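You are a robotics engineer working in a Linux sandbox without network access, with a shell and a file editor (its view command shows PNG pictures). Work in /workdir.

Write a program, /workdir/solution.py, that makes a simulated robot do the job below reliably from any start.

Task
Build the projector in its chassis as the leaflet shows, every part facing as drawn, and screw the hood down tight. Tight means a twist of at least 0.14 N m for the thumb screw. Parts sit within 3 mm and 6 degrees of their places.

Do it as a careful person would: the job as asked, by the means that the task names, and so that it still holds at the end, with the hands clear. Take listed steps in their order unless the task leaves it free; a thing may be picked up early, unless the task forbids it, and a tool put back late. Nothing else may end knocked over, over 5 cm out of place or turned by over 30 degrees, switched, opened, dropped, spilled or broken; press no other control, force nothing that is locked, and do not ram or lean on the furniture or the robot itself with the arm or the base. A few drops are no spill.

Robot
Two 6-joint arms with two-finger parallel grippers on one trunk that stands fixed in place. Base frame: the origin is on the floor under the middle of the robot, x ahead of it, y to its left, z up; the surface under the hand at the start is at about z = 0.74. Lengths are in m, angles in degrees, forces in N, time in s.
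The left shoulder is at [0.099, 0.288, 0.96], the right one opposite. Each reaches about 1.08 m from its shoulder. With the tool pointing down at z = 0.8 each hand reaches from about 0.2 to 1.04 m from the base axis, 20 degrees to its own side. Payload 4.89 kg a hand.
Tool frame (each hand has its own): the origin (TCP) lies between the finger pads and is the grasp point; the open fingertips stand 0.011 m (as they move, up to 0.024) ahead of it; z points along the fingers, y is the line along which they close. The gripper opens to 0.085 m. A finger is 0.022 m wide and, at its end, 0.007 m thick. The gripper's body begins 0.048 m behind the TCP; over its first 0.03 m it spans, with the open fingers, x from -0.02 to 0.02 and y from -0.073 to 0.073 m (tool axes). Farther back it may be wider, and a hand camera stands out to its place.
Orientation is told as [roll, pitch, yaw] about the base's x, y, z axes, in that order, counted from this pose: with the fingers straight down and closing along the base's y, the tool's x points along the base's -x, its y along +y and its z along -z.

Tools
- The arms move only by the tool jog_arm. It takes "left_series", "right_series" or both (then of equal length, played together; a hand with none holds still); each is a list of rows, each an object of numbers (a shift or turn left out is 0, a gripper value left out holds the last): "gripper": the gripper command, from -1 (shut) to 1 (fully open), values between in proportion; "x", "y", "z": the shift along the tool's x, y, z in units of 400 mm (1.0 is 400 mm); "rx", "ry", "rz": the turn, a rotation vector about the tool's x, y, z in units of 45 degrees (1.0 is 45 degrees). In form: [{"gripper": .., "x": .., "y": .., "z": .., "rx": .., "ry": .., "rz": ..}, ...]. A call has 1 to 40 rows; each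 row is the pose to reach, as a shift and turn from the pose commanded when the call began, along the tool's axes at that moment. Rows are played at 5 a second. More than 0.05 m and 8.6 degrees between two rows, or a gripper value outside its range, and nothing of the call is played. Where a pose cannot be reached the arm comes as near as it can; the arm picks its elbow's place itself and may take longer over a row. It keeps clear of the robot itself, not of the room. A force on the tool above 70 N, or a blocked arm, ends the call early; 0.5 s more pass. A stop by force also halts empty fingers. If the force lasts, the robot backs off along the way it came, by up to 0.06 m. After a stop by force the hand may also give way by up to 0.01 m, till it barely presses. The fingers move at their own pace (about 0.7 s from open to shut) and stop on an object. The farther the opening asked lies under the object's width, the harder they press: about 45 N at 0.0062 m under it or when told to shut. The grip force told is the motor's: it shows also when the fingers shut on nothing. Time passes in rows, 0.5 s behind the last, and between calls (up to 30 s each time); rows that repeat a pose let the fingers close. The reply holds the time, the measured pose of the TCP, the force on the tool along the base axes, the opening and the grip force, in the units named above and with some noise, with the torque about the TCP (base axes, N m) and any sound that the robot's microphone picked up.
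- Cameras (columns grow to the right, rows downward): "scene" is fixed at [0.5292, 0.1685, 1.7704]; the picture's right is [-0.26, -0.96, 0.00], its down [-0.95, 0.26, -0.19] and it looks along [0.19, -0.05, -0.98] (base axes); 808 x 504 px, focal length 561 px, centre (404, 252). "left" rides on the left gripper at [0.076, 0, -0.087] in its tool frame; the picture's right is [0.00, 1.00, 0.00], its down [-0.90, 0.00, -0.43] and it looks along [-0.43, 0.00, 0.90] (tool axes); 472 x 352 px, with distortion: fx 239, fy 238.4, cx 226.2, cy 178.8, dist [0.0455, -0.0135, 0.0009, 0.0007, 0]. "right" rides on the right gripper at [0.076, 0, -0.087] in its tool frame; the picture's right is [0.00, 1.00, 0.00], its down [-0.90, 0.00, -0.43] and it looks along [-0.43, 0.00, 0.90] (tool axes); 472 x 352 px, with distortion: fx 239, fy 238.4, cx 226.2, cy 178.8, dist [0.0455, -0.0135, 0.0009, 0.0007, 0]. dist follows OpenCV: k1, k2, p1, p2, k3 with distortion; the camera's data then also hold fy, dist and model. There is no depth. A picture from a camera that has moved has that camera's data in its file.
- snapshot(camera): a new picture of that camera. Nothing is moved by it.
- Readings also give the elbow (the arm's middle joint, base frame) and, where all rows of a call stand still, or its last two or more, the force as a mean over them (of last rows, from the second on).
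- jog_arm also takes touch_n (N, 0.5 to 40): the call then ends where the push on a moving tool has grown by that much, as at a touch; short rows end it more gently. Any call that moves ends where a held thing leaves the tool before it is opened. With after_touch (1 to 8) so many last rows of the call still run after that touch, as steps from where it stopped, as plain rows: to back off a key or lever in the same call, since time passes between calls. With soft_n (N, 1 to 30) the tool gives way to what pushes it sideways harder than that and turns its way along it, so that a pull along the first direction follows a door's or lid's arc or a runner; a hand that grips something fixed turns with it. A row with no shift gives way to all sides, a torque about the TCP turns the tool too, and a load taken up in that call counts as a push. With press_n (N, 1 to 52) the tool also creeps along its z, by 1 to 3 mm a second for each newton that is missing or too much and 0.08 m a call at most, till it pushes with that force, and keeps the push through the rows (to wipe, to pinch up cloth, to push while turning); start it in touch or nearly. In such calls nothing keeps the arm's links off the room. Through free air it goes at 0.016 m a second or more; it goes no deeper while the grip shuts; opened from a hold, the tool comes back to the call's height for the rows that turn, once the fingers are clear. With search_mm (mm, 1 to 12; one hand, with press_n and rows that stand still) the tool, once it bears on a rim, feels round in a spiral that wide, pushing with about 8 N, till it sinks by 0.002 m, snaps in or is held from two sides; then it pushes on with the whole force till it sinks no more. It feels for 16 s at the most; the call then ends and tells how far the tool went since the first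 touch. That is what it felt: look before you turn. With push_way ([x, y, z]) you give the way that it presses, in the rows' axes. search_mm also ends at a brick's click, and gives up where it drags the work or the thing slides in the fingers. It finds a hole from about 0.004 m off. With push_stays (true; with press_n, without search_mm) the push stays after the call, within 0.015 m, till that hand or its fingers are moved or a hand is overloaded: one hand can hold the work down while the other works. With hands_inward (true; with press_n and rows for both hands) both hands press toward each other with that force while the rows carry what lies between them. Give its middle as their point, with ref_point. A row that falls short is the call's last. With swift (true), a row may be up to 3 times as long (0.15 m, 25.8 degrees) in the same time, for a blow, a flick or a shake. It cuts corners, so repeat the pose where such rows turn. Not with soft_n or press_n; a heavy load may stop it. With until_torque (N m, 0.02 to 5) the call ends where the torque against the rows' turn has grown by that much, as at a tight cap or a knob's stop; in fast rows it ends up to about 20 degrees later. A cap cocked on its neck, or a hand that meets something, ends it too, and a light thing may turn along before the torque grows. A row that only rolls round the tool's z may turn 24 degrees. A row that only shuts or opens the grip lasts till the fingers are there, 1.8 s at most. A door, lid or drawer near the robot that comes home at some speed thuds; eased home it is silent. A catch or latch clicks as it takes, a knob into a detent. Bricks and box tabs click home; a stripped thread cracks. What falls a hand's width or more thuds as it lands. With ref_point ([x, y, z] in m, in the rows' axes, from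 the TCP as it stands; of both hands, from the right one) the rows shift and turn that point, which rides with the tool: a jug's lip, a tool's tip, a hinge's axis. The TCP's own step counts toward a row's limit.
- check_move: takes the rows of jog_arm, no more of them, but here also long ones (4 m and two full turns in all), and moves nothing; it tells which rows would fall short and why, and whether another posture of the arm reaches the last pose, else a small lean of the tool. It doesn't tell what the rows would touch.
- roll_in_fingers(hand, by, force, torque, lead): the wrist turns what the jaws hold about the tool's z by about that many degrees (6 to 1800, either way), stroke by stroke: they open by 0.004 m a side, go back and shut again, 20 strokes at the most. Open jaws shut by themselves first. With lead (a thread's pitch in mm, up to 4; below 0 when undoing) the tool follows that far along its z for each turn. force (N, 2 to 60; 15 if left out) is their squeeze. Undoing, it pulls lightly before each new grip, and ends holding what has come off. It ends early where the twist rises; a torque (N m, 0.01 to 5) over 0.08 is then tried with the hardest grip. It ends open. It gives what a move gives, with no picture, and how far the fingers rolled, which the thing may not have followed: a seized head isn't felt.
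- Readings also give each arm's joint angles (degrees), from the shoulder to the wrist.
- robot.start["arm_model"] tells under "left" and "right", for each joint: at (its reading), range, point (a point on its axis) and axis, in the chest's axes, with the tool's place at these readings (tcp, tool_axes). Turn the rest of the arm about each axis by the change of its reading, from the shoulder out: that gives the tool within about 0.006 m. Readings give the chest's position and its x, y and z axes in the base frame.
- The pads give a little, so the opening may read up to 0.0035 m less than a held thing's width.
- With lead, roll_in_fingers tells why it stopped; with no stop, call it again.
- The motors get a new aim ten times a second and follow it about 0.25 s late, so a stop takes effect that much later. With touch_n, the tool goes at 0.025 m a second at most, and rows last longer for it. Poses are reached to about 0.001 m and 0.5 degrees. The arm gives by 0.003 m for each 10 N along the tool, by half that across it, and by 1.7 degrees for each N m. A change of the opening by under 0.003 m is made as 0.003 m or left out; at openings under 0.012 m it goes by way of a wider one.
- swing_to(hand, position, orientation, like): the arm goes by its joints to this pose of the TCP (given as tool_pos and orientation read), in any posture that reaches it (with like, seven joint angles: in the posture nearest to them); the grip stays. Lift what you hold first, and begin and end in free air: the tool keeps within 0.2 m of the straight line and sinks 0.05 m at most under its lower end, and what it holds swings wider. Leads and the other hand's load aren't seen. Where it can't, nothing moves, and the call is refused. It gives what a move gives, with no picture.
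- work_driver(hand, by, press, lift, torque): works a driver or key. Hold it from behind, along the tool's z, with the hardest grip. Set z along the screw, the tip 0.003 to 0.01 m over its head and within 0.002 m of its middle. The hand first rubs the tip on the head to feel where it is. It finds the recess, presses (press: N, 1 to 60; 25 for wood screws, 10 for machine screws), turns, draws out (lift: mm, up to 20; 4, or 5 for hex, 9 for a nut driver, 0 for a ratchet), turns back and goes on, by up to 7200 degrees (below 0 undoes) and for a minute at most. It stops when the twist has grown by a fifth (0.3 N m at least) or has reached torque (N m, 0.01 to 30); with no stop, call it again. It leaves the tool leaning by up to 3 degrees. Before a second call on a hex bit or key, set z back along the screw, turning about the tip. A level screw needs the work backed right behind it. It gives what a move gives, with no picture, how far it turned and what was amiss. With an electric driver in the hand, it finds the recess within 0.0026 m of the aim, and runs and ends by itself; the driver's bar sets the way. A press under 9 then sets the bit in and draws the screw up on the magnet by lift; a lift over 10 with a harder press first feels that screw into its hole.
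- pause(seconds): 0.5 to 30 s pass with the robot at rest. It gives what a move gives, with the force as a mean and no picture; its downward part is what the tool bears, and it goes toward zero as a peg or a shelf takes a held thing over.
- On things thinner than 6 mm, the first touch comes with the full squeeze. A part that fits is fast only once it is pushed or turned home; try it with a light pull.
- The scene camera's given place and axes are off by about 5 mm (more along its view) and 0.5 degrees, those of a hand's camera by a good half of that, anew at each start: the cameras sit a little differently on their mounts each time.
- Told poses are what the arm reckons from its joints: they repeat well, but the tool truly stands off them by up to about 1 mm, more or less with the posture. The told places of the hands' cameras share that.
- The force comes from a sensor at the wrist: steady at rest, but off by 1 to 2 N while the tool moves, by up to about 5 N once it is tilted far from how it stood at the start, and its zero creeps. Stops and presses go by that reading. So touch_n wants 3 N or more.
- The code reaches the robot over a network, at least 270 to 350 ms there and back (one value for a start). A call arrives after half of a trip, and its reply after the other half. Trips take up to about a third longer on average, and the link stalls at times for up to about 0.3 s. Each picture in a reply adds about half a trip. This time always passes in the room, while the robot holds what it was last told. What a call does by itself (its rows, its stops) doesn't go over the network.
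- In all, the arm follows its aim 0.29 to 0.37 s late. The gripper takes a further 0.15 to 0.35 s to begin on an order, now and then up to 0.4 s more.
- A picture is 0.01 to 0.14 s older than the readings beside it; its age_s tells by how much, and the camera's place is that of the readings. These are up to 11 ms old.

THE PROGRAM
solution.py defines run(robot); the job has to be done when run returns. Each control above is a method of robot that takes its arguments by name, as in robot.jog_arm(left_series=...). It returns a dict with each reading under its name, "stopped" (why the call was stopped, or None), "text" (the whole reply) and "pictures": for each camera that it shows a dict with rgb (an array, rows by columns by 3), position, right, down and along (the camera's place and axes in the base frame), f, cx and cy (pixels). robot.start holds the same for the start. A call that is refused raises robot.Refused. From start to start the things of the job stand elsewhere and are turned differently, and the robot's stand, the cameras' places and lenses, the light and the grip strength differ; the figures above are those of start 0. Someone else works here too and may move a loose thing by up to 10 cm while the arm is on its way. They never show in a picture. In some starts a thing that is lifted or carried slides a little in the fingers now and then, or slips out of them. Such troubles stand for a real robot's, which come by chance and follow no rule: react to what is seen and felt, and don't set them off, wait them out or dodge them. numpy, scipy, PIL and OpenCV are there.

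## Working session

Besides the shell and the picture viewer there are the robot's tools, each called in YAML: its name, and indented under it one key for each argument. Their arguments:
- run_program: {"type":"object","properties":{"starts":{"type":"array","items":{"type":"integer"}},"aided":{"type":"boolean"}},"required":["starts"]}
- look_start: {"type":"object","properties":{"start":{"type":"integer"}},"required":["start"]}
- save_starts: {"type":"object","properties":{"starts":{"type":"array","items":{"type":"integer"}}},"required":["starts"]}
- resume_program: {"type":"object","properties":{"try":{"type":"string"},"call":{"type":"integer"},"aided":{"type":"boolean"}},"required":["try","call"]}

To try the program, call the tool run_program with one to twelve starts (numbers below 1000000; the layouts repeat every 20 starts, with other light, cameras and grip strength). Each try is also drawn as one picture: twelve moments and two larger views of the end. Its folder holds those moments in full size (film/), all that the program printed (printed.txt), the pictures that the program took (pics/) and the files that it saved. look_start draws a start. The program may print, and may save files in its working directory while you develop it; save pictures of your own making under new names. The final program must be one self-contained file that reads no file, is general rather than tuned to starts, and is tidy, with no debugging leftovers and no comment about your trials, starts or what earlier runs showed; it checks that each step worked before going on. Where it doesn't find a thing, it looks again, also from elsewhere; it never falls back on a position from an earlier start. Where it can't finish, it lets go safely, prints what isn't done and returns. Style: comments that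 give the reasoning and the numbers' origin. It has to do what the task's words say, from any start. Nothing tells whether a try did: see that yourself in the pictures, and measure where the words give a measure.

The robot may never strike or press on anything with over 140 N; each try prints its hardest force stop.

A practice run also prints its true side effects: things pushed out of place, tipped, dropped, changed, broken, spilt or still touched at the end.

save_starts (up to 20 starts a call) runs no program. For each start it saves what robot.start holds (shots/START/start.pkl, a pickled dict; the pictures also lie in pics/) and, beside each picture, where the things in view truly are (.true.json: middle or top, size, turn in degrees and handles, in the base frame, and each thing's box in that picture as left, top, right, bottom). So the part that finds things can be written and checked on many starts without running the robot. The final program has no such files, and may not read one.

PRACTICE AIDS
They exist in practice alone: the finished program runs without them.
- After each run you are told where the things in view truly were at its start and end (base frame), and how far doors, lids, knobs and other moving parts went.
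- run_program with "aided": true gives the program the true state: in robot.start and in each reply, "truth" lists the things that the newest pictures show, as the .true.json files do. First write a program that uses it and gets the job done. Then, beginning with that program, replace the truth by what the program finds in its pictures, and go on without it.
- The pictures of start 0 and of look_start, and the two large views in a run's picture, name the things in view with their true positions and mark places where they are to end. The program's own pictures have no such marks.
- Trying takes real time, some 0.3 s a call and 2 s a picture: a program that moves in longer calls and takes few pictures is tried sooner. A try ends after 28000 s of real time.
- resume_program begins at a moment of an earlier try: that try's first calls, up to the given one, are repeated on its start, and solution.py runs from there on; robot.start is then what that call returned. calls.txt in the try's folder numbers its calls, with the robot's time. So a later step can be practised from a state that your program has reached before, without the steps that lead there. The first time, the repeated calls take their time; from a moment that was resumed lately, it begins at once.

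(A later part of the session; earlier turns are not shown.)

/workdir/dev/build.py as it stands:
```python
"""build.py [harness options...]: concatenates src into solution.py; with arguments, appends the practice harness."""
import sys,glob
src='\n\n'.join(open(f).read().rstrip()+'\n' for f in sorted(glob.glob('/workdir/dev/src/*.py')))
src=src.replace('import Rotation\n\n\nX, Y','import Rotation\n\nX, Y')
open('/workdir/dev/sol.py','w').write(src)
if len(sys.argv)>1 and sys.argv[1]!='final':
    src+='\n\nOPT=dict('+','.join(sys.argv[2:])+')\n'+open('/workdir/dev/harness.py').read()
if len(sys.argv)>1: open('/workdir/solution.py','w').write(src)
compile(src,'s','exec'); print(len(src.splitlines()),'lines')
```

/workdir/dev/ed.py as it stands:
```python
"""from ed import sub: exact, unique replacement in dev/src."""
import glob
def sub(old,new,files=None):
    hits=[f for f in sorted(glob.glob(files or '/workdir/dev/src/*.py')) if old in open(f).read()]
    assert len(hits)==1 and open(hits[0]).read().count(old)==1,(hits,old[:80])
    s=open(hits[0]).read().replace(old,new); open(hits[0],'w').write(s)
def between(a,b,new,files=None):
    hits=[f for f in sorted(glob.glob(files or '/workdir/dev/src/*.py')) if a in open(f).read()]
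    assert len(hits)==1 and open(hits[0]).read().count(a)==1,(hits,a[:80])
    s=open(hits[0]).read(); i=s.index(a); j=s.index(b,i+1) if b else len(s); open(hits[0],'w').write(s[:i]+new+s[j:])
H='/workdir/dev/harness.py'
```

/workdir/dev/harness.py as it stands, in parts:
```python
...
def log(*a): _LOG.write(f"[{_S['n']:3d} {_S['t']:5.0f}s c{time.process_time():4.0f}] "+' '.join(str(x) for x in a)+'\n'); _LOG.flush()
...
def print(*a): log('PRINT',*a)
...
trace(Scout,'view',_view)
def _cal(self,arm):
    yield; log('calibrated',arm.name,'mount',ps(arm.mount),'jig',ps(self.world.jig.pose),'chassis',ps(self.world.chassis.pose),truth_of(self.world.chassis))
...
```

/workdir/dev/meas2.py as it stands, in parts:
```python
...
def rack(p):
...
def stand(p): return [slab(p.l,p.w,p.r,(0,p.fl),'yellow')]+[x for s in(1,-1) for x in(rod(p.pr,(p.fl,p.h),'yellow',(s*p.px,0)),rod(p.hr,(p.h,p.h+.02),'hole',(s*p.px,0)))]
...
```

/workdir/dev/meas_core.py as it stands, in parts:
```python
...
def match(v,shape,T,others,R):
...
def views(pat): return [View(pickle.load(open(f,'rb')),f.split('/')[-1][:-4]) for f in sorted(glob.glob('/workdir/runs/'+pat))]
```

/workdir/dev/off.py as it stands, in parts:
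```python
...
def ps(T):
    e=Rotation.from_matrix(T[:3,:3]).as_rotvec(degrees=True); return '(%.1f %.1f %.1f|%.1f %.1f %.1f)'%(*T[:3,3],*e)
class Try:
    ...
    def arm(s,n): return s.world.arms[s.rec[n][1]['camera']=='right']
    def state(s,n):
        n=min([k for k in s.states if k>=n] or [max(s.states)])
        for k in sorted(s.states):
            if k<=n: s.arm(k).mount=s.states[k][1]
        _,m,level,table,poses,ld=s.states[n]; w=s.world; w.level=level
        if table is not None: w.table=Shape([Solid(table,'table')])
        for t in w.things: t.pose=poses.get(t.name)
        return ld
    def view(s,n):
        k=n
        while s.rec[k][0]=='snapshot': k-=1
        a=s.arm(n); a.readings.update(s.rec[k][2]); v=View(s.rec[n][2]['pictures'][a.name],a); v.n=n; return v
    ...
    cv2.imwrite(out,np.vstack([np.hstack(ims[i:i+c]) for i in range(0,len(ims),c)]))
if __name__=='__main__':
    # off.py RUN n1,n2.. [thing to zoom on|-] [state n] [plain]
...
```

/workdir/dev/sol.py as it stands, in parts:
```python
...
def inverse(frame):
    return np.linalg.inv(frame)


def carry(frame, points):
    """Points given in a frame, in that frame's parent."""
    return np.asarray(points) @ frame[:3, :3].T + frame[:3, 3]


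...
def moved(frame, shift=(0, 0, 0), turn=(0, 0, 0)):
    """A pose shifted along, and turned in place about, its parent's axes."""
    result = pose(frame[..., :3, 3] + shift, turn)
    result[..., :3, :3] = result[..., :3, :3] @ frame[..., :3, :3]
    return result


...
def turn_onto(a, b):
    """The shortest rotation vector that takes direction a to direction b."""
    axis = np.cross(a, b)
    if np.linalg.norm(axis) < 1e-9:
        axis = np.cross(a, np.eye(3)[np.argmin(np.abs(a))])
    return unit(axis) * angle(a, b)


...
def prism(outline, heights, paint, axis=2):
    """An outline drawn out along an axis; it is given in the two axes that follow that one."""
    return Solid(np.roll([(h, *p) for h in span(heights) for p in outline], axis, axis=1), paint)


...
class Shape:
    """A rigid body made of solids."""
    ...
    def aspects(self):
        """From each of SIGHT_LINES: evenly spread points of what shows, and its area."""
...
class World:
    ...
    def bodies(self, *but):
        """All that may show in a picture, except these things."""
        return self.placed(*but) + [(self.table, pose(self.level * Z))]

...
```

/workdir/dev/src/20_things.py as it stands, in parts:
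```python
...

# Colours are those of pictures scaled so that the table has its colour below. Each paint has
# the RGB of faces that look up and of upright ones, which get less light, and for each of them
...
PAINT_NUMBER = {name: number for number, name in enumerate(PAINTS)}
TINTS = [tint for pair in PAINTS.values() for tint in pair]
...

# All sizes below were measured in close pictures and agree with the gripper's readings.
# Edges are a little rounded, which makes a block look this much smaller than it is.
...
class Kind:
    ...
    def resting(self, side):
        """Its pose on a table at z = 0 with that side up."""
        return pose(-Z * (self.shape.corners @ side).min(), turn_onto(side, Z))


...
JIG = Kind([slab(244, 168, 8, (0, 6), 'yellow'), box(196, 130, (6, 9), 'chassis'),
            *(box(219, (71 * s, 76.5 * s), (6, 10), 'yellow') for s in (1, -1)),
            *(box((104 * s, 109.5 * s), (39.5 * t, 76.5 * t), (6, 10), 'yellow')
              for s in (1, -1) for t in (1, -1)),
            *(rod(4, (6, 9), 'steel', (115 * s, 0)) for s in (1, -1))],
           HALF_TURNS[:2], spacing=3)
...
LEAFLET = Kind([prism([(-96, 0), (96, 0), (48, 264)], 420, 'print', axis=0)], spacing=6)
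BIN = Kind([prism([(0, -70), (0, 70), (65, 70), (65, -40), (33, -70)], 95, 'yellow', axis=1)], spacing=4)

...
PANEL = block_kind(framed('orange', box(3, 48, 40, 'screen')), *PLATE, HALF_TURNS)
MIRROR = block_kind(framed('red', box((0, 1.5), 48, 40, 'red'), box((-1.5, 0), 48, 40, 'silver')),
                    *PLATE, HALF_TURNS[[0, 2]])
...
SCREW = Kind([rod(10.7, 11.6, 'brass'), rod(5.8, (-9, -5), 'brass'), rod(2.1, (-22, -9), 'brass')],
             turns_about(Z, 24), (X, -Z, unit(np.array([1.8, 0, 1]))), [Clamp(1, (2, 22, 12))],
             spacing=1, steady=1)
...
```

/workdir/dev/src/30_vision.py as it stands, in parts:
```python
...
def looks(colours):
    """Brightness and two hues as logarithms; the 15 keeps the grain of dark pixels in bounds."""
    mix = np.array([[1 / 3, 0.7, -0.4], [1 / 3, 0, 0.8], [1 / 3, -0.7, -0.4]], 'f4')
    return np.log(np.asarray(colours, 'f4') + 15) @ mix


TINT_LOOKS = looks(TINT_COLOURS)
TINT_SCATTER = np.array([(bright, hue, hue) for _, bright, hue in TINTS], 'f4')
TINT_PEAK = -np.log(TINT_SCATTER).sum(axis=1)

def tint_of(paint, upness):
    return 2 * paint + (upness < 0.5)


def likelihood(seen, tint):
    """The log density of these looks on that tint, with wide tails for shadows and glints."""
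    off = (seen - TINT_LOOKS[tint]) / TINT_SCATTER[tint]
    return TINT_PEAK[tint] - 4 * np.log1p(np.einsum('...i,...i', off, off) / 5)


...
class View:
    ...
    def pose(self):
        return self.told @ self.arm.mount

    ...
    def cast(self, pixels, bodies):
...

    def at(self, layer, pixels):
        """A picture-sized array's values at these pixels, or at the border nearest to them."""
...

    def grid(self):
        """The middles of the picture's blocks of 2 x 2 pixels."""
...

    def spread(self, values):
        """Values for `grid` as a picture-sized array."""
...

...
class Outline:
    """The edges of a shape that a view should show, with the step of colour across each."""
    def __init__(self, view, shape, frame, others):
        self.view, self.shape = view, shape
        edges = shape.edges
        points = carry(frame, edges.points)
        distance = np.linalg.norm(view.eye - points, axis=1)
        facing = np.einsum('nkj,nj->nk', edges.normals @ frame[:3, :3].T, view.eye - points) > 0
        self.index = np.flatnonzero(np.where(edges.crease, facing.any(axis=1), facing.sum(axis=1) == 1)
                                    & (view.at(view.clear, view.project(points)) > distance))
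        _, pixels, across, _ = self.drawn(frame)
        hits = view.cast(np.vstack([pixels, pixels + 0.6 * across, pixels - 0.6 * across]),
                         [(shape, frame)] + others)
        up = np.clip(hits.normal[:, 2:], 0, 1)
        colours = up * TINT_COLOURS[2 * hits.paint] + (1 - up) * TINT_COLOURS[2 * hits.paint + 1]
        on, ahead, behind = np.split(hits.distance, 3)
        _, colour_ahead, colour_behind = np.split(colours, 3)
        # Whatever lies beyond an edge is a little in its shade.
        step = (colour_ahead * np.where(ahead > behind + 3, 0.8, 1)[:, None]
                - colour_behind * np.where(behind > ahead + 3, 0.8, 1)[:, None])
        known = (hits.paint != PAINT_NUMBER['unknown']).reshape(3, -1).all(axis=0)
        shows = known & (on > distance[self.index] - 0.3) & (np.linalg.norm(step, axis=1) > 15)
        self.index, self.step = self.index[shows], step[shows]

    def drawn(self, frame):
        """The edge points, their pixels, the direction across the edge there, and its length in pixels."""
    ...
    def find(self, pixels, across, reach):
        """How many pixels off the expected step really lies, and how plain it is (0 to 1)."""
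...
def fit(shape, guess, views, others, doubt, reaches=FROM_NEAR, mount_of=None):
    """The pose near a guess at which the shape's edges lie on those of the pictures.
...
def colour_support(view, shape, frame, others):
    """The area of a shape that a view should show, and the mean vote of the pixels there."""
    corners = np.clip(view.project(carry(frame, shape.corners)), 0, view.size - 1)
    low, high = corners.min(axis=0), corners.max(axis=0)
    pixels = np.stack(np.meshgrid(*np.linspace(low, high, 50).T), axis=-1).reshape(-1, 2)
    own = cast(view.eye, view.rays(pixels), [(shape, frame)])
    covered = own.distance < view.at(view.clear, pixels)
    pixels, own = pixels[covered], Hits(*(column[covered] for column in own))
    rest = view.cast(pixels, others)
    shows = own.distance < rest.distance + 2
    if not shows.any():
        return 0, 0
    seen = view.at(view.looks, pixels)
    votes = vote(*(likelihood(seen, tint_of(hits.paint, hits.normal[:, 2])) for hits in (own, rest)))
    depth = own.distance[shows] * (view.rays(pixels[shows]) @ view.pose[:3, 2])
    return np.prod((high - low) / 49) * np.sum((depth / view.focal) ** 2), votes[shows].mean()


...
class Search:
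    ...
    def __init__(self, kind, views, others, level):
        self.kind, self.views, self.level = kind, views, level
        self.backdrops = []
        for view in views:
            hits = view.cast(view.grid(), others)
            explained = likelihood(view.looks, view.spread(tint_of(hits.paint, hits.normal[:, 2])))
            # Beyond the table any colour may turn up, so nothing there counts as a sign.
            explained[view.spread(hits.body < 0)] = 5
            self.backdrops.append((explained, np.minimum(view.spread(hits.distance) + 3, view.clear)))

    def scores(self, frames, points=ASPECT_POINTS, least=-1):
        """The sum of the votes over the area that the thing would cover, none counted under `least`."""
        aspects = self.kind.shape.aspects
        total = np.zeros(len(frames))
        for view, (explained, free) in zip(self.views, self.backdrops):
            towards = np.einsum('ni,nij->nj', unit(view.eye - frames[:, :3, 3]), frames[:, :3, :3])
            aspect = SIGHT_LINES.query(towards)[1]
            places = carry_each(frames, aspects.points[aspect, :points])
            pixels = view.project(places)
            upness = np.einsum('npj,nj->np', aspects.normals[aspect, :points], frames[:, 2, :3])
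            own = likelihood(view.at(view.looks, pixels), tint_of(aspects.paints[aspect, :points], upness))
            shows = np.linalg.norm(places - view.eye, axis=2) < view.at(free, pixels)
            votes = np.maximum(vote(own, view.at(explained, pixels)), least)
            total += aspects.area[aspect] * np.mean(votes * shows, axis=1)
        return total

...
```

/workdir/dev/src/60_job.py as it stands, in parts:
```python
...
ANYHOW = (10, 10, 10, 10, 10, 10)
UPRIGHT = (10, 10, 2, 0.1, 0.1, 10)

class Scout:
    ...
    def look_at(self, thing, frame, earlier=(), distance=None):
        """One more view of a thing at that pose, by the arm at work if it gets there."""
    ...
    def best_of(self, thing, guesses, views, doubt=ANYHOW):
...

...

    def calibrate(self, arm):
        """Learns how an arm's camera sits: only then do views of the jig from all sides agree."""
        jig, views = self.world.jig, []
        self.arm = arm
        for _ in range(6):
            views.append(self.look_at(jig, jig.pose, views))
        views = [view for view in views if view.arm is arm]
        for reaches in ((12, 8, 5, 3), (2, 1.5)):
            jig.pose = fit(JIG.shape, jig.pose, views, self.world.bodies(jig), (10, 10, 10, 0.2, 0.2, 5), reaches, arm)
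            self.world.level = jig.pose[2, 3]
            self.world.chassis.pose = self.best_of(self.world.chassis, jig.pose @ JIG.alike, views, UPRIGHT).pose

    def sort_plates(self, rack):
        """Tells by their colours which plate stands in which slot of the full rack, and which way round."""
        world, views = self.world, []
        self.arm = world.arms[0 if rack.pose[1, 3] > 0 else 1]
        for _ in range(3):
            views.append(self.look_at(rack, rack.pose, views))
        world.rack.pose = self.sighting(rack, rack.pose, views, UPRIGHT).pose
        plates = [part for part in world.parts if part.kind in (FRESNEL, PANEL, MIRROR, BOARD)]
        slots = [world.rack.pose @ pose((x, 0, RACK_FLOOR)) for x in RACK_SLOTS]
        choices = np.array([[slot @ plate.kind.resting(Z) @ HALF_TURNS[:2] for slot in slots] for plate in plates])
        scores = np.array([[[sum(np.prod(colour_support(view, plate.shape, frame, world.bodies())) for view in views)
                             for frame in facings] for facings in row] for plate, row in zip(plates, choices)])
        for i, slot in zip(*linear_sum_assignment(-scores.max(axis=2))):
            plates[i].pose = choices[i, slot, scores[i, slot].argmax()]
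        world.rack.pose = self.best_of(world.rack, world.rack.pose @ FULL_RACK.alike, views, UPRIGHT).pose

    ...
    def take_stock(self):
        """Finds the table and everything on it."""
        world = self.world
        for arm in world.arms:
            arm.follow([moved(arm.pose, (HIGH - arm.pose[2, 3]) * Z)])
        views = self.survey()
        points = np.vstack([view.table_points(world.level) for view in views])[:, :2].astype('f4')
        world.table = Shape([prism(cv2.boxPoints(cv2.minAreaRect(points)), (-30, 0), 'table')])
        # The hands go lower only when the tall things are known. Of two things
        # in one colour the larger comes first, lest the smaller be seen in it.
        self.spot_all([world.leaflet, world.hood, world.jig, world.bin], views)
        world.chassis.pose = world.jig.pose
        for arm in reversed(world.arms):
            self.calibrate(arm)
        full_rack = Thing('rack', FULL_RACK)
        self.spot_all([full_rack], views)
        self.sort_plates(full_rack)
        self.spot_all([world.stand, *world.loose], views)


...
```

```bash
cd /workdir/dev && cat > cal1.py <<'EOF'
from off import *
def bundle(t,arm,views,things,withf,reaches=(8,5,3,2,1.5,1.5)):
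    w=t.world; n=len(things); fs=1.0; f0=views[0].focal
    for reach in reaches:
        outs=[(i,o) for i,th in enumerate(things) for o in (Outline(v,th.shape,th.pose,w.bodies(th)) for v in views) if len(o.index)]
        for _ in range(3):
            N=np.diag(np.r_[np.tile([10,10,10,.05,.05,5],n),np.full(6,5),1 if withf else 1e-6]**-2.); g=np.zeros(6*n+7); res=[]
            for i,o in outs:
                cam=o.view.pose; fr=things[i].pose
                P,px,ac,L=o.drawn(fr); off,pl=o.find(px,ac,reach); lo=carry(inverse(cam),P)
                ic=np.c_[ac,-np.sum(ac*lo[:,:2],1)/lo[:,2]]*o.view.focal/lo[:,2:]; ib=ic@cam[:3,:3].T
                J=np.zeros((len(P),6*n+7)); J[:,6*i:6*i+6]=np.c_[ib,np.radians(np.cross(P-fr[:3,3],ib))]; J[:,-7:-1]=np.c_[-ic,-np.radians(np.cross(lo,ic))]; J[:,-1]=np.sum(ac*(px-o.view.centre),1)/100
                wt=pl*L/8/(1+(3*off/reach)**2); N+=J.T@(J*wt[:,None]); g+=J.T@(wt*off); res+=list(np.abs(off[pl>.5]))
            s=np.linalg.solve(N,g)
            for i,th in enumerate(things): th.pose=moved(th.pose,s[6*i:6*i+3],s[6*i+3:6*i+6]*(0,0,1))
            arm.mount=arm.mount@pose(s[-7:-4],s[-4:-1]); fs*=1+s[-1]/100
            for v in views: v.focal=f0*fs
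    for v in views: v.focal=f0
    return fs,np.median(res),np.sqrt(np.diag(np.linalg.inv(N)))[-7:]
if __name__=='__main__':
  for r in sys.argv[1:]:
    for ai in (0,1):
      for mode in ('near jig','all jig','all things','all things f'):
        t=Try(r); ns=sorted(t.states); t.state(ns[-1]); w=t.world; arm=w.arms[ai]
        vs=[t.view(n) for n in ns[(10 if 'near' in mode else 0):22] if t.arm(n) is arm]
        for th in w.things:
            if th.pose is not None: th.pose=moved(th.pose,turn=turn_onto(th.pose[:3,2],Z)) if th.kind is not SCREW else th.pose
        things=[w.jig] if 'jig' in mode else [w.jig,w.chassis,w.hood,w.rack]
        fs,res,sd=bundle(t,arm,vs,things,mode.endswith(' f'))
        print(r,arm.name[0],'%-13s'%mode,ps(arm.mount),'f %.4f res %.3f'%(fs,res),ps(w.jig.pose),'sd',sd*0.3)
EOF
python cal1.py 011:0 011:4 011:19
```

```text
011:0 l near jig      (-0.7 -0.7 -1.4|-0.2 0.3 -0.5) f 1.0000 res 0.196 (829.8 68.9 740.7|-0.0 0.0 -89.3) sd [0.36 0.12 0.07 0.02 0.1  0.11 0.  ]
011:0 l all jig       (1.4 -0.6 -1.3|-0.1 -0.2 -0.1) f 1.0000 res 0.218 (829.8 68.9 740.5|-0.0 0.0 -90.0) sd [0.05 0.09 0.07 0.01 0.01 0.01 0.  ]
011:0 l all things    (1.3 -0.8 -1.4|-0.2 -0.2 -0.0) f 1.0000 res 0.331 (829.8 69.0 740.6|-0.0 0.0 -90.0) sd [0.03 0.05 0.04 0.01 0.01 0.01 0.  ]
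011:0 l all things f  (1.3 -0.8 -1.4|-0.2 -0.2 -0.0) f 1.0000 res 0.331 (829.8 69.0 740.6|-0.0 0.0 -90.0) sd [0.03 0.05 0.06 0.01 0.01 0.01 0.02]
011:0 r near jig      (-0.1 -2.8 0.4|0.1 -0.1 -0.1) f 1.0000 res 0.151 (829.9 70.2 739.8|-0.0 0.0 -89.8) sd [0.2  0.12 0.05 0.02 0.05 0.07 0.  ]
011:0 r all jig       (0.4 -2.8 0.4|0.1 -0.2 0.1) f 1.0000 res 0.158 (829.9 70.2 739.8|-0.0 0.0 -90.0) sd [0.04 0.07 0.05 0.01 0.01 0.01 0.  ]
011:0 r all things    (0.3 -2.7 0.4|0.1 -0.2 0.1) f 1.0000 res 0.232 (829.9 70.2 739.9|-0.0 0.0 -90.0) sd [0.02 0.04 0.03 0.01 0.   0.   0.  ]
011:0 r all things f  (0.4 -2.6 0.5|0.1 -0.2 0.1) f 0.9994 res 0.232 (829.9 70.2 739.9|-0.0 0.0 -90.0) sd [0.03 0.04 0.06 0.01 0.01 0.   0.03]
011:4 l near jig      (3.2 0.9 -8.5|0.3 -0.2 -0.0) f 1.0000 res 0.198 (679.7 69.8 740.9|0.0 -0.0 -90.1) sd [0.32 0.12 0.06 0.02 0.08 0.09 0.  ]
011:4 l all jig       (2.8 1.0 -8.5|0.3 -0.1 -0.0) f 1.0000 res 0.209 (679.7 69.8 740.8|0.0 -0.0 -90.1) sd [0.06 0.09 0.06 0.01 0.01 0.01 0.  ]
011:4 l all things    (2.7 1.3 -8.7|0.4 -0.1 -0.0) f 1.0000 res 0.279 (679.7 69.8 741.2|0.0 -0.0 -90.0) sd [0.03 0.05 0.04 0.01 0.01 0.01 0.  ]
011:4 l all things f  (2.6 1.3 -8.5|0.4 -0.1 -0.0) f 0.9989 res 0.283 (679.7 69.8 741.2|0.0 -0.0 -90.0) sd [0.03 0.05 0.07 0.01 0.01 0.01 0.03]
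011:4 r near jig      (-1.2 0.3 0.9|-0.1 0.3 0.2) f 1.0000 res 0.205 (680.5 70.4 741.2|0.0 -0.0 -89.9) sd [0.24 0.11 0.06 0.02 0.07 0.08 0.  ]
011:4 r all jig       (-0.4 0.3 1.0|-0.1 0.1 0.2) f 1.0000 res 0.213 (680.4 70.5 741.2|0.0 -0.0 -90.0) sd [0.04 0.08 0.06 0.01 0.01 0.01 0.  ]
011:4 r all things    (-0.6 0.4 1.0|-0.1 0.2 0.2) f 1.0000 res 0.253 (680.5 70.5 741.2|0.0 -0.0 -90.0) sd [0.02 0.05 0.04 0.01 0.01 0.01 0.  ]
011:4 r all things f  (-0.5 0.4 1.3|-0.1 0.2 0.2) f 0.9984 res 0.255 (680.5 70.5 741.3|0.0 -0.0 -90.0) sd [0.03 0.05 0.07 0.01 0.01 0.01 0.03]
011:19 l near jig      (-2.8 0.8 -2.5|0.1 -0.2 -0.1) f 1.0000 res 0.136 (780.4 -29.2 739.2|-0.0 -0.0 -89.9) sd [0.35 0.12 0.07 0.02 0.09 0.1  0.  ]
011:19 l all jig       (-2.3 0.6 -2.6|0.1 -0.3 -0.1) f 1.0000 res 0.166 (780.4 -29.2 739.2|-0.0 -0.0 -89.9) sd [0.04 0.1  0.07 0.01 0.01 0.01 0.  ]Traceback (most recent call last):
  File "/workdir/dev/cal1.py", line 29, in <module>
    fs,res,sd=bundle(t,arm,vs,things,mode.endswith(' f'))
              ~~~~~~^^^^^^^^^^^^^^^^^^^^^^^^^^^^^^^^^^^^^
  File "/workdir/dev/cal1.py", line 5, in bundle
    outs=[(i,o) for i,th in enumerate(things) for o in (Outline(v,th.shape,th.pose,w.bodies(th)) for v in views) if len(o.index)]
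                                                       ^^^^^^^^^^^^^^^^^^^^^^^^^^^^^^^^^^^^^^^^^^^^^^^^^^^^^^^^^
  File "/workdir/dev/cal1.py", line 5, in <genexpr>
    outs=[(i,o) for i,th in enumerate(things) for o in (Outline(v,th.shape,th.pose,w.bodies(th)) for v in views) if len(o.index)]
                                                        ~~~~~~~^^^^^^^^^^^^^^^^^^^^^^^^^^^^^^^^^
  File "/workdir/dev/sol.py", line 605, in __init__
    points = carry(frame, edges.points)
  File "/workdir/dev/sol.py", line 45, in carry
    return np.asarray(points) @ frame[:3, :3].T + frame[:3, 3]
                                ~~~~~^^^^^^^^
TypeError: 'NoneType' object is not subscriptable
```

```bash
cd /workdir/dev && python - <<'EOF'
from ed import *
between("    def calibrate(self","    def sort_plates",'''    def calibrate(self, arm, survey):
        """Learns how an arm's camera sits: only then do views of the jig from near and far agree."""
        world, near = self.world, []
        jig, self.arm = world.jig, arm
        for _ in range(5):
            near.append(self.look_at(jig, jig.pose, near))
        views = [view for view in survey + near if view.arm is arm]
        for reaches in ((12, 8, 5, 3), (2, 1.5)):
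            jig.pose = fit(JIG.shape, jig.pose, views, world.bodies(jig), UPRIGHT, reaches, arm)
            world.level = jig.pose[2, 3]
            world.chassis.pose = self.best_of(world.chassis, jig.pose @ JIG.alike, near, UPRIGHT).pose

''')
sub("            self.calibrate(arm)","            self.calibrate(arm, views)")
sub("UPRIGHT = (10, 10, 2, 0.1, 0.1, 10)","UPRIGHT = (10, 10, 2, 0.01, 0.01, 10)")
sub("def _cal(self,arm):","def _cal(self,arm,*a):",H)
EOF
cat > learn.py <<'EOF'
"""Truth-seeded worlds for stock-only runs, and paint statistics."""
from off import *
def truth_world(t,ncal=22):
    ns=sorted(t.states); t.state(ns[-1]); w=t.world; vs=[t.view(n) for n in ns]
    w.jig.pose=moved(w.jig.pose,turn=turn_onto(w.jig.pose[:3,2],Z))
    for arm in w.arms[::-1]:
        w.jig.pose=fit(JIG.shape,w.jig.pose,[v for v in vs[:ncal] if v.arm is arm],w.bodies(w.jig),UPRIGHT,(5,3,2,1.5),arm)
    w.level=w.jig.pose[2,3]
    tr=t.start['truth']+[x for r in t.rec[1:40] for x in r[2].get('truth') or []]; used=[]
    for th in w.loose:
        key=th.name.split()[-1] if 'fresnel' not in th.name else 'fresnel'
        x=[x for x in tr if key in x['name'] and x['centre'] not in used][0]; used.append(x['centre'])
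        T=pose(turn=x['yaw']*Z)@(pose(turn=180*Z)@SCREW.resting(X) if th.kind is SCREW else pose())
        T[:3,3]=np.array(x['centre'])*1000-T[:3,:3]@(th.shape.corners.max(0)+th.shape.corners.min(0))/2+(w.level-740)*Z; th.pose=T
    c=w.jig.pose[:3,3]; w.rack.pose=pose(c+(60,245,0),-90*Z); w.stand.pose=pose(c+(-135,-100,0),-90*Z)
    for th in [w.rack,w.stand,w.chassis]+w.loose: th.pose=fit(th.shape,th.pose,vs,w.bodies(th),(1,1,1,.01,.01,2))
    return vs
def samples(w,v,step=2):
    px=v.grid()[::1]; h=v.cast(px,w.bodies()); tint=v.spread(tint_of(h.paint,h.normal[:,2])).astype('u1'); body=v.spread(h.body)
    ok=(v.spread(h.distance)<=v.clear)&(body>=0); ok[1::2]=False; ok[:,1::2]=False
    return tint[ok],v.looks[ok],body[ok]
def report(T,L):
    inv=np.linalg.inv(np.array([[1 / 3, 0.7, -0.4], [1 / 3, 0, 0.8], [1 / 3, -0.7, -0.4]]))
    for name,k in PAINT_NUMBER.items():
        out=[]
        for s in (0,1):
            l=L[T==2*k+s]
            if len(l)<30: out.append('-'); continue
            m=np.median(l,0); sd=np.percentile(np.abs(l-m),60,axis=0)/.92
            out.append('(%s, %.2f, %.2f/%.2f) n%d ll%.1f'%(tuple((np.exp(m@inv)-15).round().astype(int).tolist()),*sd,len(l),np.median(likelihood(l,2*k+s))))
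        print('%-8s'%name,*out)
if __name__=='__main__':
    T,L=[],[]
    for r in sys.argv[1:]:
        t=Try(r); vs=truth_world(t); print(r,[ps(a.mount) for a in t.world.arms])
        for v in vs[:35]:
            a,b,_=samples(t.world,v); T.append(a); L.append(b)
    report(np.concatenate(T),np.vstack(L))
EOF
python learn.py 011:0 011:4 011:19
```

```text
011:0 ['(1.4 -0.6 -1.3|-0.1 -0.2 -0.1)', '(0.4 -2.8 0.4|0.1 -0.2 0.1)']
011:4 ['(2.8 1.0 -8.5|0.3 -0.1 -0.0)', '(-0.5 0.2 1.0|-0.1 0.2 0.2)']
011:19 ['(-2.3 0.5 -2.6|0.1 -0.3 -0.1)', '(0.3 -1.4 -5.1|-0.2 -0.0 0.1)']
unknown  - -
table    ((91, 130, 160), 0.07, 0.02/0.01) n1410159 ll7.8 ((118, 116, 105), 0.10, 0.10/0.01) n4375 ll-4.8
gripper  - ((43, 44, 42), 0.56, 0.05/0.02) n6489 ll5.1
yellow   ((194, 160, 70), 0.14, 0.08/0.04) n182625 ll3.6 ((128, 106, 47), 0.24, 0.27/0.09) n24981 ll3.1
chassis  ((80, 83, 84), 0.14, 0.01/0.01) n237057 ll6.9 ((47, 49, 50), 0.30, 0.02/0.01) n52994 ll6.2
brass    ((149, 128, 61), 0.29, 0.31/0.11) n4994 ll0.8 ((78, 62, 26), 0.33, 0.35/0.12) n13318 ll1.7
steel    ((175, 178, 171), 0.21, 0.06/0.01) n2726 ll6.1 ((82, 104, 120), 0.16, 0.11/0.01) n5297 ll4.0
dark     ((123, 89, 40), 0.61, 0.56/0.14) n2688 ll-4.0 ((32, 35, 37), 0.51, 0.08/0.02) n4028 ll3.9
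white    ((251, 254, 239), 0.06, 0.02/0.01) n57441 ll7.5 ((150, 155, 149), 0.26, 0.04/0.01) n28219 ll6.4
print    - ((200, 200, 184), 0.17, 0.02/0.01) n262544 ll6.2
black    ((71, 73, 74), 0.16, 0.02/0.01) n7490 ll6.5 ((33, 37, 40), 0.21, 0.13/0.02) n10995 ll3.6
grey     ((97, 101, 103), 0.07, 0.01/0.01) n2522 ll6.9 ((67, 70, 69), 0.18, 0.04/0.01) n2514 ll6.1
blue     ((88, 135, 197), 0.08, 0.06/0.01) n5339 ll3.7 ((41, 74, 120), 0.18, 0.07/0.01) n5997 ll5.2
orange   ((215, 126, 63), 0.12, 0.13/0.04) n1214 ll3.9 ((120, 66, 25), 0.25, 0.16/0.09) n2617 ll3.6
red      ((179, 75, 65), 0.13, 0.11/0.07) n1289 ll3.0 ((99, 37, 24), 0.17, 0.10/0.12) n5815 ll2.6
green    ((68, 124, 82), 0.10, 0.08/0.08) n2541 ll4.1 ((44, 69, 38), 0.17, 0.16/0.08) n9361 ll2.0
ribbed   - ((106, 104, 89), 0.12, 0.06/0.02) n7762 ll4.5
screen   - ((42, 30, 9), 0.18, 0.18/0.10) n3905 ll2.8
silver   - ((166, 129, 37), 0.11, 0.05/0.04) n1166 ll0.0
led      - ((146, 134, 93), 0.09, 0.16/0.05) n114 ll-4.1
```

```bash
cd /workdir/dev && python - <<'EOF'
from ed import *
between("# Colours are those of","# All sizes below",'''# Colours are those of pictures scaled so that the table has its colour below. Each paint has two
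# tints: for faces that look up, and for upright ones, which get less light. A tint is the usual
# RGB and the scatter of its `looks`. A mirror may show anything, so its paint counts as unknown.
PAINTS = {
    'unknown': ((100, 100, 100, 1.00, 0.50, 0.50), (100, 100, 100, 1.00, 0.50, 0.50)),
    'table': ((90, 130, 160, 0.18, 0.04, 0.02), (90, 130, 160, 0.18, 0.04, 0.02)),
    'gripper': ((50, 50, 50, 0.50, 0.06, 0.02), (43, 44, 42, 0.50, 0.06, 0.02)),
    'yellow': ((194, 160, 70, 0.16, 0.10, 0.04), (128, 106, 47, 0.26, 0.25, 0.08)),
    'bin': ((170, 140, 50, 0.35, 0.15, 0.05), (150, 120, 40, 0.35, 0.15, 0.05)),
    'chassis': ((80, 83, 84, 0.20, 0.04, 0.02), (47, 49, 50, 0.32, 0.04, 0.02)),
    'brass': ((160, 132, 50, 0.32, 0.25, 0.09), (85, 66, 22, 0.36, 0.28, 0.10)),
    'steel': ((185, 188, 181, 0.24, 0.07, 0.02), (82, 104, 120, 0.25, 0.12, 0.02)),
    'dark': ((32, 35, 37, 0.50, 0.10, 0.03), (32, 35, 37, 0.50, 0.10, 0.03)),
    'white': ((245, 248, 235, 0.15, 0.04, 0.02), (150, 155, 149, 0.28, 0.06, 0.02)),
    'print': ((200, 200, 184, 0.30, 0.04, 0.02), (200, 200, 184, 0.30, 0.04, 0.02)),
    'black': ((71, 73, 74, 0.20, 0.04, 0.02), (33, 37, 40, 0.25, 0.13, 0.02)),
    'grey': ((97, 101, 103, 0.15, 0.04, 0.02), (67, 70, 69, 0.22, 0.06, 0.02)),
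    'blue': ((88, 135, 197, 0.15, 0.06, 0.02), (41, 74, 120, 0.22, 0.08, 0.02)),
    'orange': ((215, 126, 63, 0.16, 0.14, 0.05), (120, 66, 25, 0.27, 0.17, 0.08)),
    'red': ((179, 75, 65, 0.16, 0.12, 0.07), (99, 37, 24, 0.22, 0.12, 0.10)),
    'green': ((68, 124, 82, 0.16, 0.09, 0.07), (44, 69, 38, 0.22, 0.16, 0.07)),
    'ribbed': ((170, 170, 160, 0.25, 0.08, 0.03), (106, 106, 95, 0.22, 0.10, 0.03)),
    'screen': ((60, 48, 25, 0.35, 0.20, 0.09), (42, 30, 9, 0.25, 0.20, 0.09)),
    'led': ((230, 200, 60, 0.20, 0.20, 0.07), (160, 142, 60, 0.25, 0.25, 0.08)),
}
PAINT_NUMBER = {name: number for number, name in enumerate(PAINTS)}
UNKNOWN = PAINT_NUMBER['unknown']
TINT_COLOURS, TINT_SCATTER = np.hsplit(np.vstack(list(PAINTS.values())).astype('f4'), 2)

''')
sub("TINT_SCATTER = np.array([(bright, hue, hue) for _, bright, hue in TINTS], 'f4')\n","")
sub("48, 40, 'silver')","48, 40, 'unknown')")
sub("95, 'yellow', axis=1)","95, 'bin', axis=1)")
sub("hits.paint != PAINT_NUMBER['unknown']","hits.paint != UNKNOWN")
sub("    shows = own.distance < rest.distance + 2\n","    shows = (own.distance < rest.distance + 2) & (own.paint != UNKNOWN)\n")
between("            # Beyond the table any colour","    def scores","""            # Beyond the table any colour may turn up, so nothing there counts as a sign.
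            free = view.spread(np.where(hits.paint == UNKNOWN, 0, hits.distance + 3))
            self.backdrops.append((explained, np.minimum(free, view.clear)))

""")
sub("np.mean(votes * shows, axis=1)","np.mean(votes * shows * (paints != UNKNOWN), axis=1)")
sub("            own = likelihood(view.at(view.looks, pixels), tint_of(aspects.paints[aspect, :points], upness))\n","            paints = aspects.paints[aspect, :points]\n            own = likelihood(view.at(view.looks, pixels), tint_of(paints, upness))\n")
sub("""        world.table = Shape([prism(cv2.boxPoints(cv2.minAreaRect(points)), (-30, 0), 'table')])
""","""        # The cameras' errors make the table seem a little larger than it is.
        middle, size, turn = cv2.minAreaRect(points)
        world.table = Shape([prism(cv2.boxPoints((middle, np.subtract(size, 20), turn)), (-1, 0), 'table')])
""")
EOF
cd .. && python dev/build.py dev stock_only=1
```

```text
1694 lines
```

run_program:
  starts: [8,10,13]
  aided: true

```text
start 8: the program ran to its end; ended at 117 s after 52 calls; force stops 0; side effects: none; picture: runs/012_start8/film.png
truly, at the start (base frame, m): finned lamp block middle [0.69, 0.049, 0.761], turned -45.0 degrees; blue light funnel middle [0.657, -0.066, 0.761], turned 175.0 degrees; fresnel lens middle [0.84, 0.195, 0.767], turned -90.0 degrees; picture panel middle [0.84, 0.155, 0.767], turned -90.0 degrees; fresnel lens middle [0.84, 0.075, 0.767], turned -90.0 degrees; fold mirror middle [0.84, 0.115, 0.767], turned -90.0 degrees; lens unit middle [0.745, 0.185, 0.76], turned -149.0 degrees; cooling fan middle [0.775, 0.052, 0.76], turned 98.0 degrees; driver board middle [0.84, 0.035, 0.765], turned -90.0 degrees; projector hood middle [0.789, -0.498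, 0.774], turned 164.0 degrees; thumb screw middle [0.601, -0.352, 0.751], turned -101.0 degrees; thumb screw middle [0.906, -0.18, 0.751], turned 110.0 degrees; projector chassis middle [0.78, -0.13, 0.772], turned -90.0 degrees; projector leaflet middle [1.045, -0.139, 0.873], turned -92.0 degrees
truly, at the end (base frame, m): finned lamp block middle [0.69, 0.049, 0.761], turned -45.0 degrees; blue light funnel middle [0.657, -0.066, 0.761], turned 175.0 degrees; fresnel lens middle [0.84, 0.195, 0.767], turned -90.0 degrees; picture panel middle [0.84, 0.155, 0.767], turned -90.0 degrees; fresnel lens middle [0.84, 0.075, 0.767], turned -90.0 degrees; fold mirror middle [0.84, 0.115, 0.767], turned -90.0 degrees; lens unit middle [0.745, 0.185, 0.76], turned -149.0 degrees; cooling fan middle [0.775, 0.052, 0.76], turned 98.0 degrees; driver board middle [0.84, 0.035, 0.765], turned -90.0 degrees; projector hood middle [0.789, -0.498, 0.774], turned 164.0 degrees; thumb screw middle [0.601, -0.352, 0.751], turned -101.0 degrees; thumb screw middle [0.906, -0.18, 0.751], turned 110.0 degrees; projector chassis middle [0.78, -0.13, 0.772], turned -90.0 degrees; projector leaflet middle [1.045, -0.139, 0.873], turned -92.0 degrees

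start 10: the program ran to its end; ended at 119 s after 53 calls; force stops 0; side effects: none; picture: runs/012_start10/film.png
truly, at the start (base frame, m): finned lamp block middle [0.957, 0.176, 0.761], turned -92.0 degrees; blue light funnel middle [0.696, 0.078, 0.761], turned -121.0 degrees; fresnel lens middle [0.79, 0.245, 0.767], turned -90.0 degrees; picture panel middle [0.79, 0.205, 0.767], turned -90.0 degrees; fresnel lens middle [0.79, 0.125, 0.767], turned -90.0 degrees; fold mirror middle [0.79, 0.165, 0.767], turned -90.0 degrees; lens unit middle [0.552, 0.036, 0.76], turned -84.0 degrees; cooling fan middle [0.52, -0.116, 0.76], turned -41.0 degrees; driver board middle [0.79, 0.085, 0.765], turned -90.0 degrees; projector hood middle [0.703, -0.438, 0.774], turned 171.0 degrees; thumb screw middle [0.704, -0.241, 0.751], turned -76.0 degrees; thumb screw middle [0.774, -0.277, 0.751], turned -177.0 degrees; projector chassis middle [0.73, -0.08, 0.772], turned -90.0 degrees
truly, at the end (base frame, m): finned lamp block middle [0.957, 0.176, 0.761], turned -92.0 degrees; blue light funnel middle [0.696, 0.078, 0.761], turned -121.0 degrees; fresnel lens middle [0.79, 0.245, 0.767], turned -90.0 degrees; picture panel middle [0.79, 0.205, 0.767], turned -90.0 degrees; fresnel lens middle [0.79, 0.125, 0.767], turned -90.0 degrees; fold mirror middle [0.79, 0.165, 0.767], turned -90.0 degrees; lens unit middle [0.552, 0.036, 0.76], turned -84.0 degrees; cooling fan middle [0.52, -0.116, 0.76], turned -41.0 degrees; driver board middle [0.79, 0.085, 0.765], turned -90.0 degrees; projector hood middle [0.703, -0.438, 0.774], turned 171.0 degrees; thumb screw middle [0.704, -0.241, 0.751], turned -76.0 degrees; thumb screw middle [0.774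, -0.277, 0.751], turned -177.0 degrees; projector chassis middle [0.73, -0.08, 0.772], turned -90.0 degrees; projector leaflet middle [1.005, -0.086, 0.873], turned -91.0 degrees

start 13: the program ran to its end; ended at 121 s after 53 calls; force stops 0; side effects: none; picture: runs/012_start13/film.png
truly, at the start (base frame, m): finned lamp block middle [0.537, 0.258, 0.761], turned 119.0 degrees; blue light funnel middle [0.565, 0.126, 0.761], turned -106.0 degrees; fresnel lens middle [0.69, 0.195, 0.767], turned -90.0 degrees; picture panel middle [0.69, 0.155, 0.767], turned -90.0 degrees; fresnel lens middle [0.69, 0.075, 0.767], turned -90.0 degrees; fold mirror middle [0.69, 0.115, 0.767], turned -90.0 degrees; lens unit middle [0.486, -0.04, 0.76], turned 69.0 degrees; cooling fan middle [0.785, 0.056, 0.76], turned -78.0 degrees; driver board middle [0.69, 0.035, 0.765], turned -90.0 degrees; projector hood middle [0.555, -0.421, 0.774], turned 132.0 degrees; thumb screw middle [0.453, -0.122, 0.751], turned -95.0 degrees; thumb screw middle [0.585, 0.015, 0.751], turned -34.0 degrees; projector leaflet middle [0.878, -0.24, 0.873], turned -74.0 degrees; projector chassis middle [0.63, -0.13, 0.772], turned -90.0 degrees
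truly, at the end (base frame, m): finned lamp block middle [0.537, 0.258, 0.761], turned 119.0 degrees; blue light funnel middle [0.565, 0.126, 0.761], turned -106.0 degrees; fresnel lens middle [0.69, 0.195, 0.767], turned -90.0 degrees; picture panel middle [0.69, 0.155, 0.767], turned -90.0 degrees; fresnel lens middle [0.69, 0.075, 0.767], turned -90.0 degrees; fold mirror middle [0.69, 0.115, 0.767], turned -90.0 degrees; lens unit middle [0.486, -0.04, 0.76], turned 69.0 degrees; cooling fan middle [0.785, 0.056, 0.76], turned -78.0 degrees; driver board middle [0.69, 0.035, 0.765], turned -90.0 degrees; projector hood middle [0.555, -0.421, 0.774], turned 132.0 degrees; thumb screw middle [0.453, -0.122, 0.751], turned -95.0 degrees; thumb screw middle [0.585, 0.015, 0.751], turned -34.0 degrees; projector chassis middle [0.63, -0.13, 0.772], turned -90.0 degrees; projector leaflet middle [0.878, -0.24, 0.873], turned -74.0 degrees
```

```bash
cd /workdir; for d in runs/012_*; do echo $d; grep -v "^\[.*\]     " $d/log.txt | grep '^\[' | sed -E 's/^\[ *([0-9]+) [^]]*\]/\1/; s/ \([^)]*\|[^)]*\) score/ score/' | cut -c1-170; done
```

```text
runs/012_start10
24   seen leaflet 10 r score 449856 votes 0.96 share 0.86 worst 0.52 lead 97289   ERR(0.9 1.2 1.3 yaw -0 tilt 0/0)
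24   seen hood 10 r score 108944 votes 0.99 share 0.93 worst 0.86 lead 2786   ERR(1.1 3.3 -3.5 yaw -0 tilt 0/0)
24   seen jig 10 r score 203233 votes 0.83 share 0.57 worst 0.28 lead inf  UNSURE 
24   seen bin 10 r score 46475 votes 0.87 share 0.55 worst 0.44 lead 4533  UNSURE 
35 calibrated right mount (-2.2 2.5 -4.7|0.1 0.0 -0.3) jig (730.1 -80.0 741.4|0.0 0.0 90.1) chassis (730.1 -80.0 741.6|0.0 -0.0 -90.0) ERR(0.1 0.0 1.6 yaw 0 tilt 0/0)
46 calibrated left mount (-1.8 -0.2 2.8|0.1 0.2 -0.3) jig (730.1 -80.3 739.9|0.0 0.0 90.1) chassis (730.1 -80.4 740.2|-0.0 -0.0 -89.9) ERR(0.1 -0.4 0.2 yaw 0 tilt 0/0)
46   seen rack 10 r score 57052 votes 0.78 share 0.82 worst 0.78 lead inf   
53   seen stand 10 r score 12373 votes 0.83 share 0.97 worst 0.96 lead inf   
53   seen lamp 10 r score 15144 votes 0.72 share 0.74 worst 0.57 lead 2328   ERR(-0.3 0.2 0.8 yaw -0 tilt 0/0)
53   seen funnel 10 r score 19033 votes 0.75 share 0.86 worst 0.65 lead 9913   ERR(0.2 -0.1 1.5 yaw 1 tilt 0/0)
53   seen lens unit 10 r score 7449 votes 0.89 share 0.94 worst 0.91 lead 3967   ERR(-0.5 0.4 2.1 yaw -0 tilt 0/0)
53   seen fan 10 r score 6001 votes 0.84 share 0.93 worst 0.82 lead inf   ERR(0.2 0.6 1.2 yaw -179 tilt 0/0)
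53   seen first thumb screw 10 r score 3849 votes 0.51 share 0.91 worst 0.88 lead inf   ERR(0.7 0.4 0.4 yaw 178 tilt 90/90)
53   seen second thumb screw 10 r score 3600 votes 0.48 share 0.85 worst 0.80 lead inf   ERR(-0.2 0.6 0.1 yaw -1 tilt 90/90)
53 stock level 739.9 table [[483.0, -669.0], [1163.0, -670.0], [1166.0, 527.0], [485.0, 529.0]]
53 END pics 23
runs/012_start13
24   seen leaflet 10 r score 378679 votes 0.92 share 0.54 worst 0.43 lead 129131  UNSURE ERR(5.8 -1.0 2.7 yaw -2 tilt 0/0)
24   seen hood 10 r score 69614 votes 0.99 share 0.93 worst 0.89 lead 1246   ERR(-1.2 -1.1 0.6 yaw 0 tilt 0/0)
24   seen jig 10 r score 168332 votes 0.84 share 0.63 worst 0.39 lead inf  UNSURE 
24   seen bin 10 r score 36860 votes 0.81 share 0.65 worst 0.52 lead 4670 FLIP UNSURE 
34 calibrated right mount (0.9 -0.4 0.4|-0.1 0.1 -0.1) jig (629.4 -130.2 739.0|0.0 0.0 -90.0) chassis (629.5 -130.3 739.3|0.0 0.0 -90.0) ERR(-0.5 -0.3 -0.7 yaw -0 tilt 0/
46 calibrated left mount (-1.3 -0.0 7.4|0.3 0.3 -0.2) jig (630.5 -129.6 740.9|0.0 0.0 -89.9) chassis (630.5 -129.6 741.1|0.0 0.0 -89.9) ERR(0.5 0.4 1.1 yaw 0 tilt 0/0)
46   seen rack 10 r score 54392 votes 0.77 share 0.71 worst 0.63 lead inf   
53   seen stand 10 r score 9831 votes 0.83 share 0.96 worst 0.87 lead inf   
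53   seen lamp 10 r score 9649 votes 0.63 share 0.89 worst 0.82 lead 3237   ERR(-0.2 1.3 0.4 yaw -1 tilt 0/0)
53   seen funnel 10 r score 9192 votes 0.75 share 0.87 worst 0.75 lead 4185   ERR(0.3 0.1 0.6 yaw 1 tilt 0/0)
53   seen lens unit 10 r score 7373 votes 0.88 share 0.95 worst 0.92 lead 4715   ERR(-0.2 0.2 -0.1 yaw 0 tilt 0/0)
53   seen fan 10 r score 11941 votes 0.80 share 0.92 worst 0.85 lead inf   ERR(0.9 0.3 -0.4 yaw -180 tilt 0/0)
53   seen first thumb screw 10 r score 2710 votes 0.55 share 0.94 worst 0.93 lead inf   ERR(-0.0 -0.6 -1.1 yaw -178 tilt 90/90)
53   seen second thumb screw 10 r score 1827 votes 0.46 share 0.88 worst 0.86 lead inf   ERR(-0.2 -0.4 -0.9 yaw -81 tilt 90/90)
53 stock level 740.9 table [[387.0, -731.0], [1070.0, -732.0], [1071.0, 476.0], [388.0, 477.0]]
53 END pics 23
runs/012_start8
24   seen leaflet 10 r score 417671 votes 0.96 share 0.76 worst 0.41 lead 73127  UNSURE ERR(0.7 -0.5 6.4 yaw 0 tilt 0/0)
24   seen hood 10 r score 105395 votes 0.98 share 0.84 worst 0.79 lead 2155 FLIP  ERR(-0.0 0.5 6.9 yaw 0 tilt 0/0)
24   seen jig 10 r score 192706 votes 0.82 share 0.58 worst 0.47 lead inf  UNSURE 
24   seen bin 10 r score 31258 votes 0.78 share 0.45 worst 0.22 lead 3129  UNSURE 
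35 calibrated right mount (-0.9 -4.7 4.6|-0.1 0.1 0.0) jig (780.1 -130.4 739.3|0.0 -0.0 89.9) chassis (780.2 -130.5 739.4|0.0 0.0 -90.1) ERR(0.2 -0.5 -0.6 yaw -0 tilt 0/0
46 calibrated left mount (1.4 -0.6 -3.3|0.1 0.2 -0.3) jig (779.3 -129.9 740.0|0.0 -0.0 90.0) chassis (779.3 -129.9 740.3|0.0 -0.0 -90.0) ERR(-0.7 0.1 0.3 yaw 0 tilt 0/0)
46   seen rack 10 r score 55671 votes 0.73 share 0.79 worst 0.73 lead inf   
52   seen stand 10 r score 21261 votes 0.83 share 0.96 worst 0.94 lead inf   
52   seen lamp 10 r score 23294 votes 0.68 share 0.93 worst 0.84 lead 7569   ERR(-0.3 -0.1 -0.6 yaw 1 tilt 0/0)
52   seen funnel 10 r score 16836 votes 0.73 share 0.84 worst 0.73 lead 5364   ERR(0.1 -0.6 -0.1 yaw 0 tilt 0/0)
52   seen lens unit 10 r score 15895 votes 0.86 share 0.92 worst 0.88 lead 8213   ERR(-0.8 0.1 0.2 yaw -0 tilt 0/0)
52   seen fan 10 r score 13528 votes 0.80 share 0.94 worst 0.88 lead inf   ERR(0.2 -0.3 -0.3 yaw -179 tilt 0/0)
52   seen first thumb screw 10 r score 3209 votes 0.42 share 0.87 worst 0.80 lead inf   ERR(-0.2 0.3 -1.3 yaw -5 tilt 90/90)
52   seen second thumb screw 10 r score 1220 votes 0.39 share 0.89 worst 0.86 lead inf   ERR(-0.4 -0.2 -0.8 yaw 180 tilt 90/90)
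52 stock level 740.0 table [[535.0, 465.0], [536.0, -737.0], [1217.0, -737.0], [1216.0, 465.0]]
52 END pics 23
```

```bash
cd /workdir && python dev/build.py dev; cat > dev/lg <<'EOF'
#!/bin/bash
# lg RUN(012:8) [from call] [to call] [grep -v pattern]
d=$(ls -d /workdir/runs/*${1/:/_start}); awk -v a=${2:-54} -v b=${3:-99999} '{ if (match($0,/^\[ *[0-9]+/)) n=substr($0,2,RLENGTH-1)+0; if (n>=a && n<=b) print }' $d/log.txt | grep -v "^\[.*\]     " | grep -Ev "${4:-^ZZZ}" | sed -E 's/^\[ *([0-9]+) [^]]*\] */\1 /; s/ +/ /g; s/-0\.0\b/0/g; s/\.0\b//g; s/\b0\././g; s/ tilt 0\/0//' | cut -c1-${W:-200}
EOF
chmod +x dev/lg
```

```text
1694 lines
```

run_program:
  starts: [10]
  aided: true

```text
start 10: the program ran to its end; ended at 1846 s after 647 calls; force stops 0; side effects: none; picture: runs/013_start10/film.png
truly, at the start (base frame, m): finned lamp block middle [0.957, 0.176, 0.761], turned -92.0 degrees; blue light funnel middle [0.696, 0.078, 0.761], turned -121.0 degrees; fresnel lens middle [0.79, 0.245, 0.767], turned -90.0 degrees; picture panel middle [0.79, 0.205, 0.767], turned -90.0 degrees; fresnel lens middle [0.79, 0.125, 0.767], turned -90.0 degrees; fold mirror middle [0.79, 0.165, 0.767], turned -90.0 degrees; lens unit middle [0.552, 0.036, 0.76], turned -84.0 degrees; cooling fan middle [0.52, -0.116, 0.76], turned -41.0 degrees; driver board middle [0.79, 0.085, 0.765], turned -90.0 degrees; projector hood middle [0.703, -0.438, 0.774], turned 171.0 degrees; thumb screw middle [0.704, -0.241, 0.751], turned -76.0 degrees; thumb screw middle [0.774, -0.277, 0.751], turned -177.0 degrees; projector chassis middle [0.73, -0.08, 0.772], turned -90.0 degrees
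truly, at the end (base frame, m): finned lamp block middle [0.758, -0.004, 0.771], turned -90.0 degrees; blue light funnel middle [0.758, -0.041, 0.771], turned -90.0 degrees; fresnel lens middle [0.758, -0.074, 0.772], turned 90.0 degrees; picture panel middle [0.758, -0.095, 0.772], turned 90.0 degrees; fresnel lens middle [0.758, -0.116, 0.772], turned 91.0 degrees; fold mirror middle [0.759, -0.148, 0.772], turned -45.0 degrees; lens unit middle [0.678, -0.148, 0.77], turned -90.0 degrees; cooling fan middle [0.696, -0.024, 0.77], turned 90.0 degrees; driver board middle [0.684, -0.082, 0.77], turned 0.0 degrees; projector hood middle [0.73, -0.08, 0.784], turned -90.0 degrees; thumb screw middle [0.782, -0.165, 0.802], turned -147.0 degrees; thumb screw middle [0.678, 0.005, 0.802], turned -149.0 degrees; projector chassis middle [0.73, -0.08, 0.772], turned -90.0 degrees; projector leaflet middle [1.005, -0.086, 0.873], turned -91.0 degrees
```

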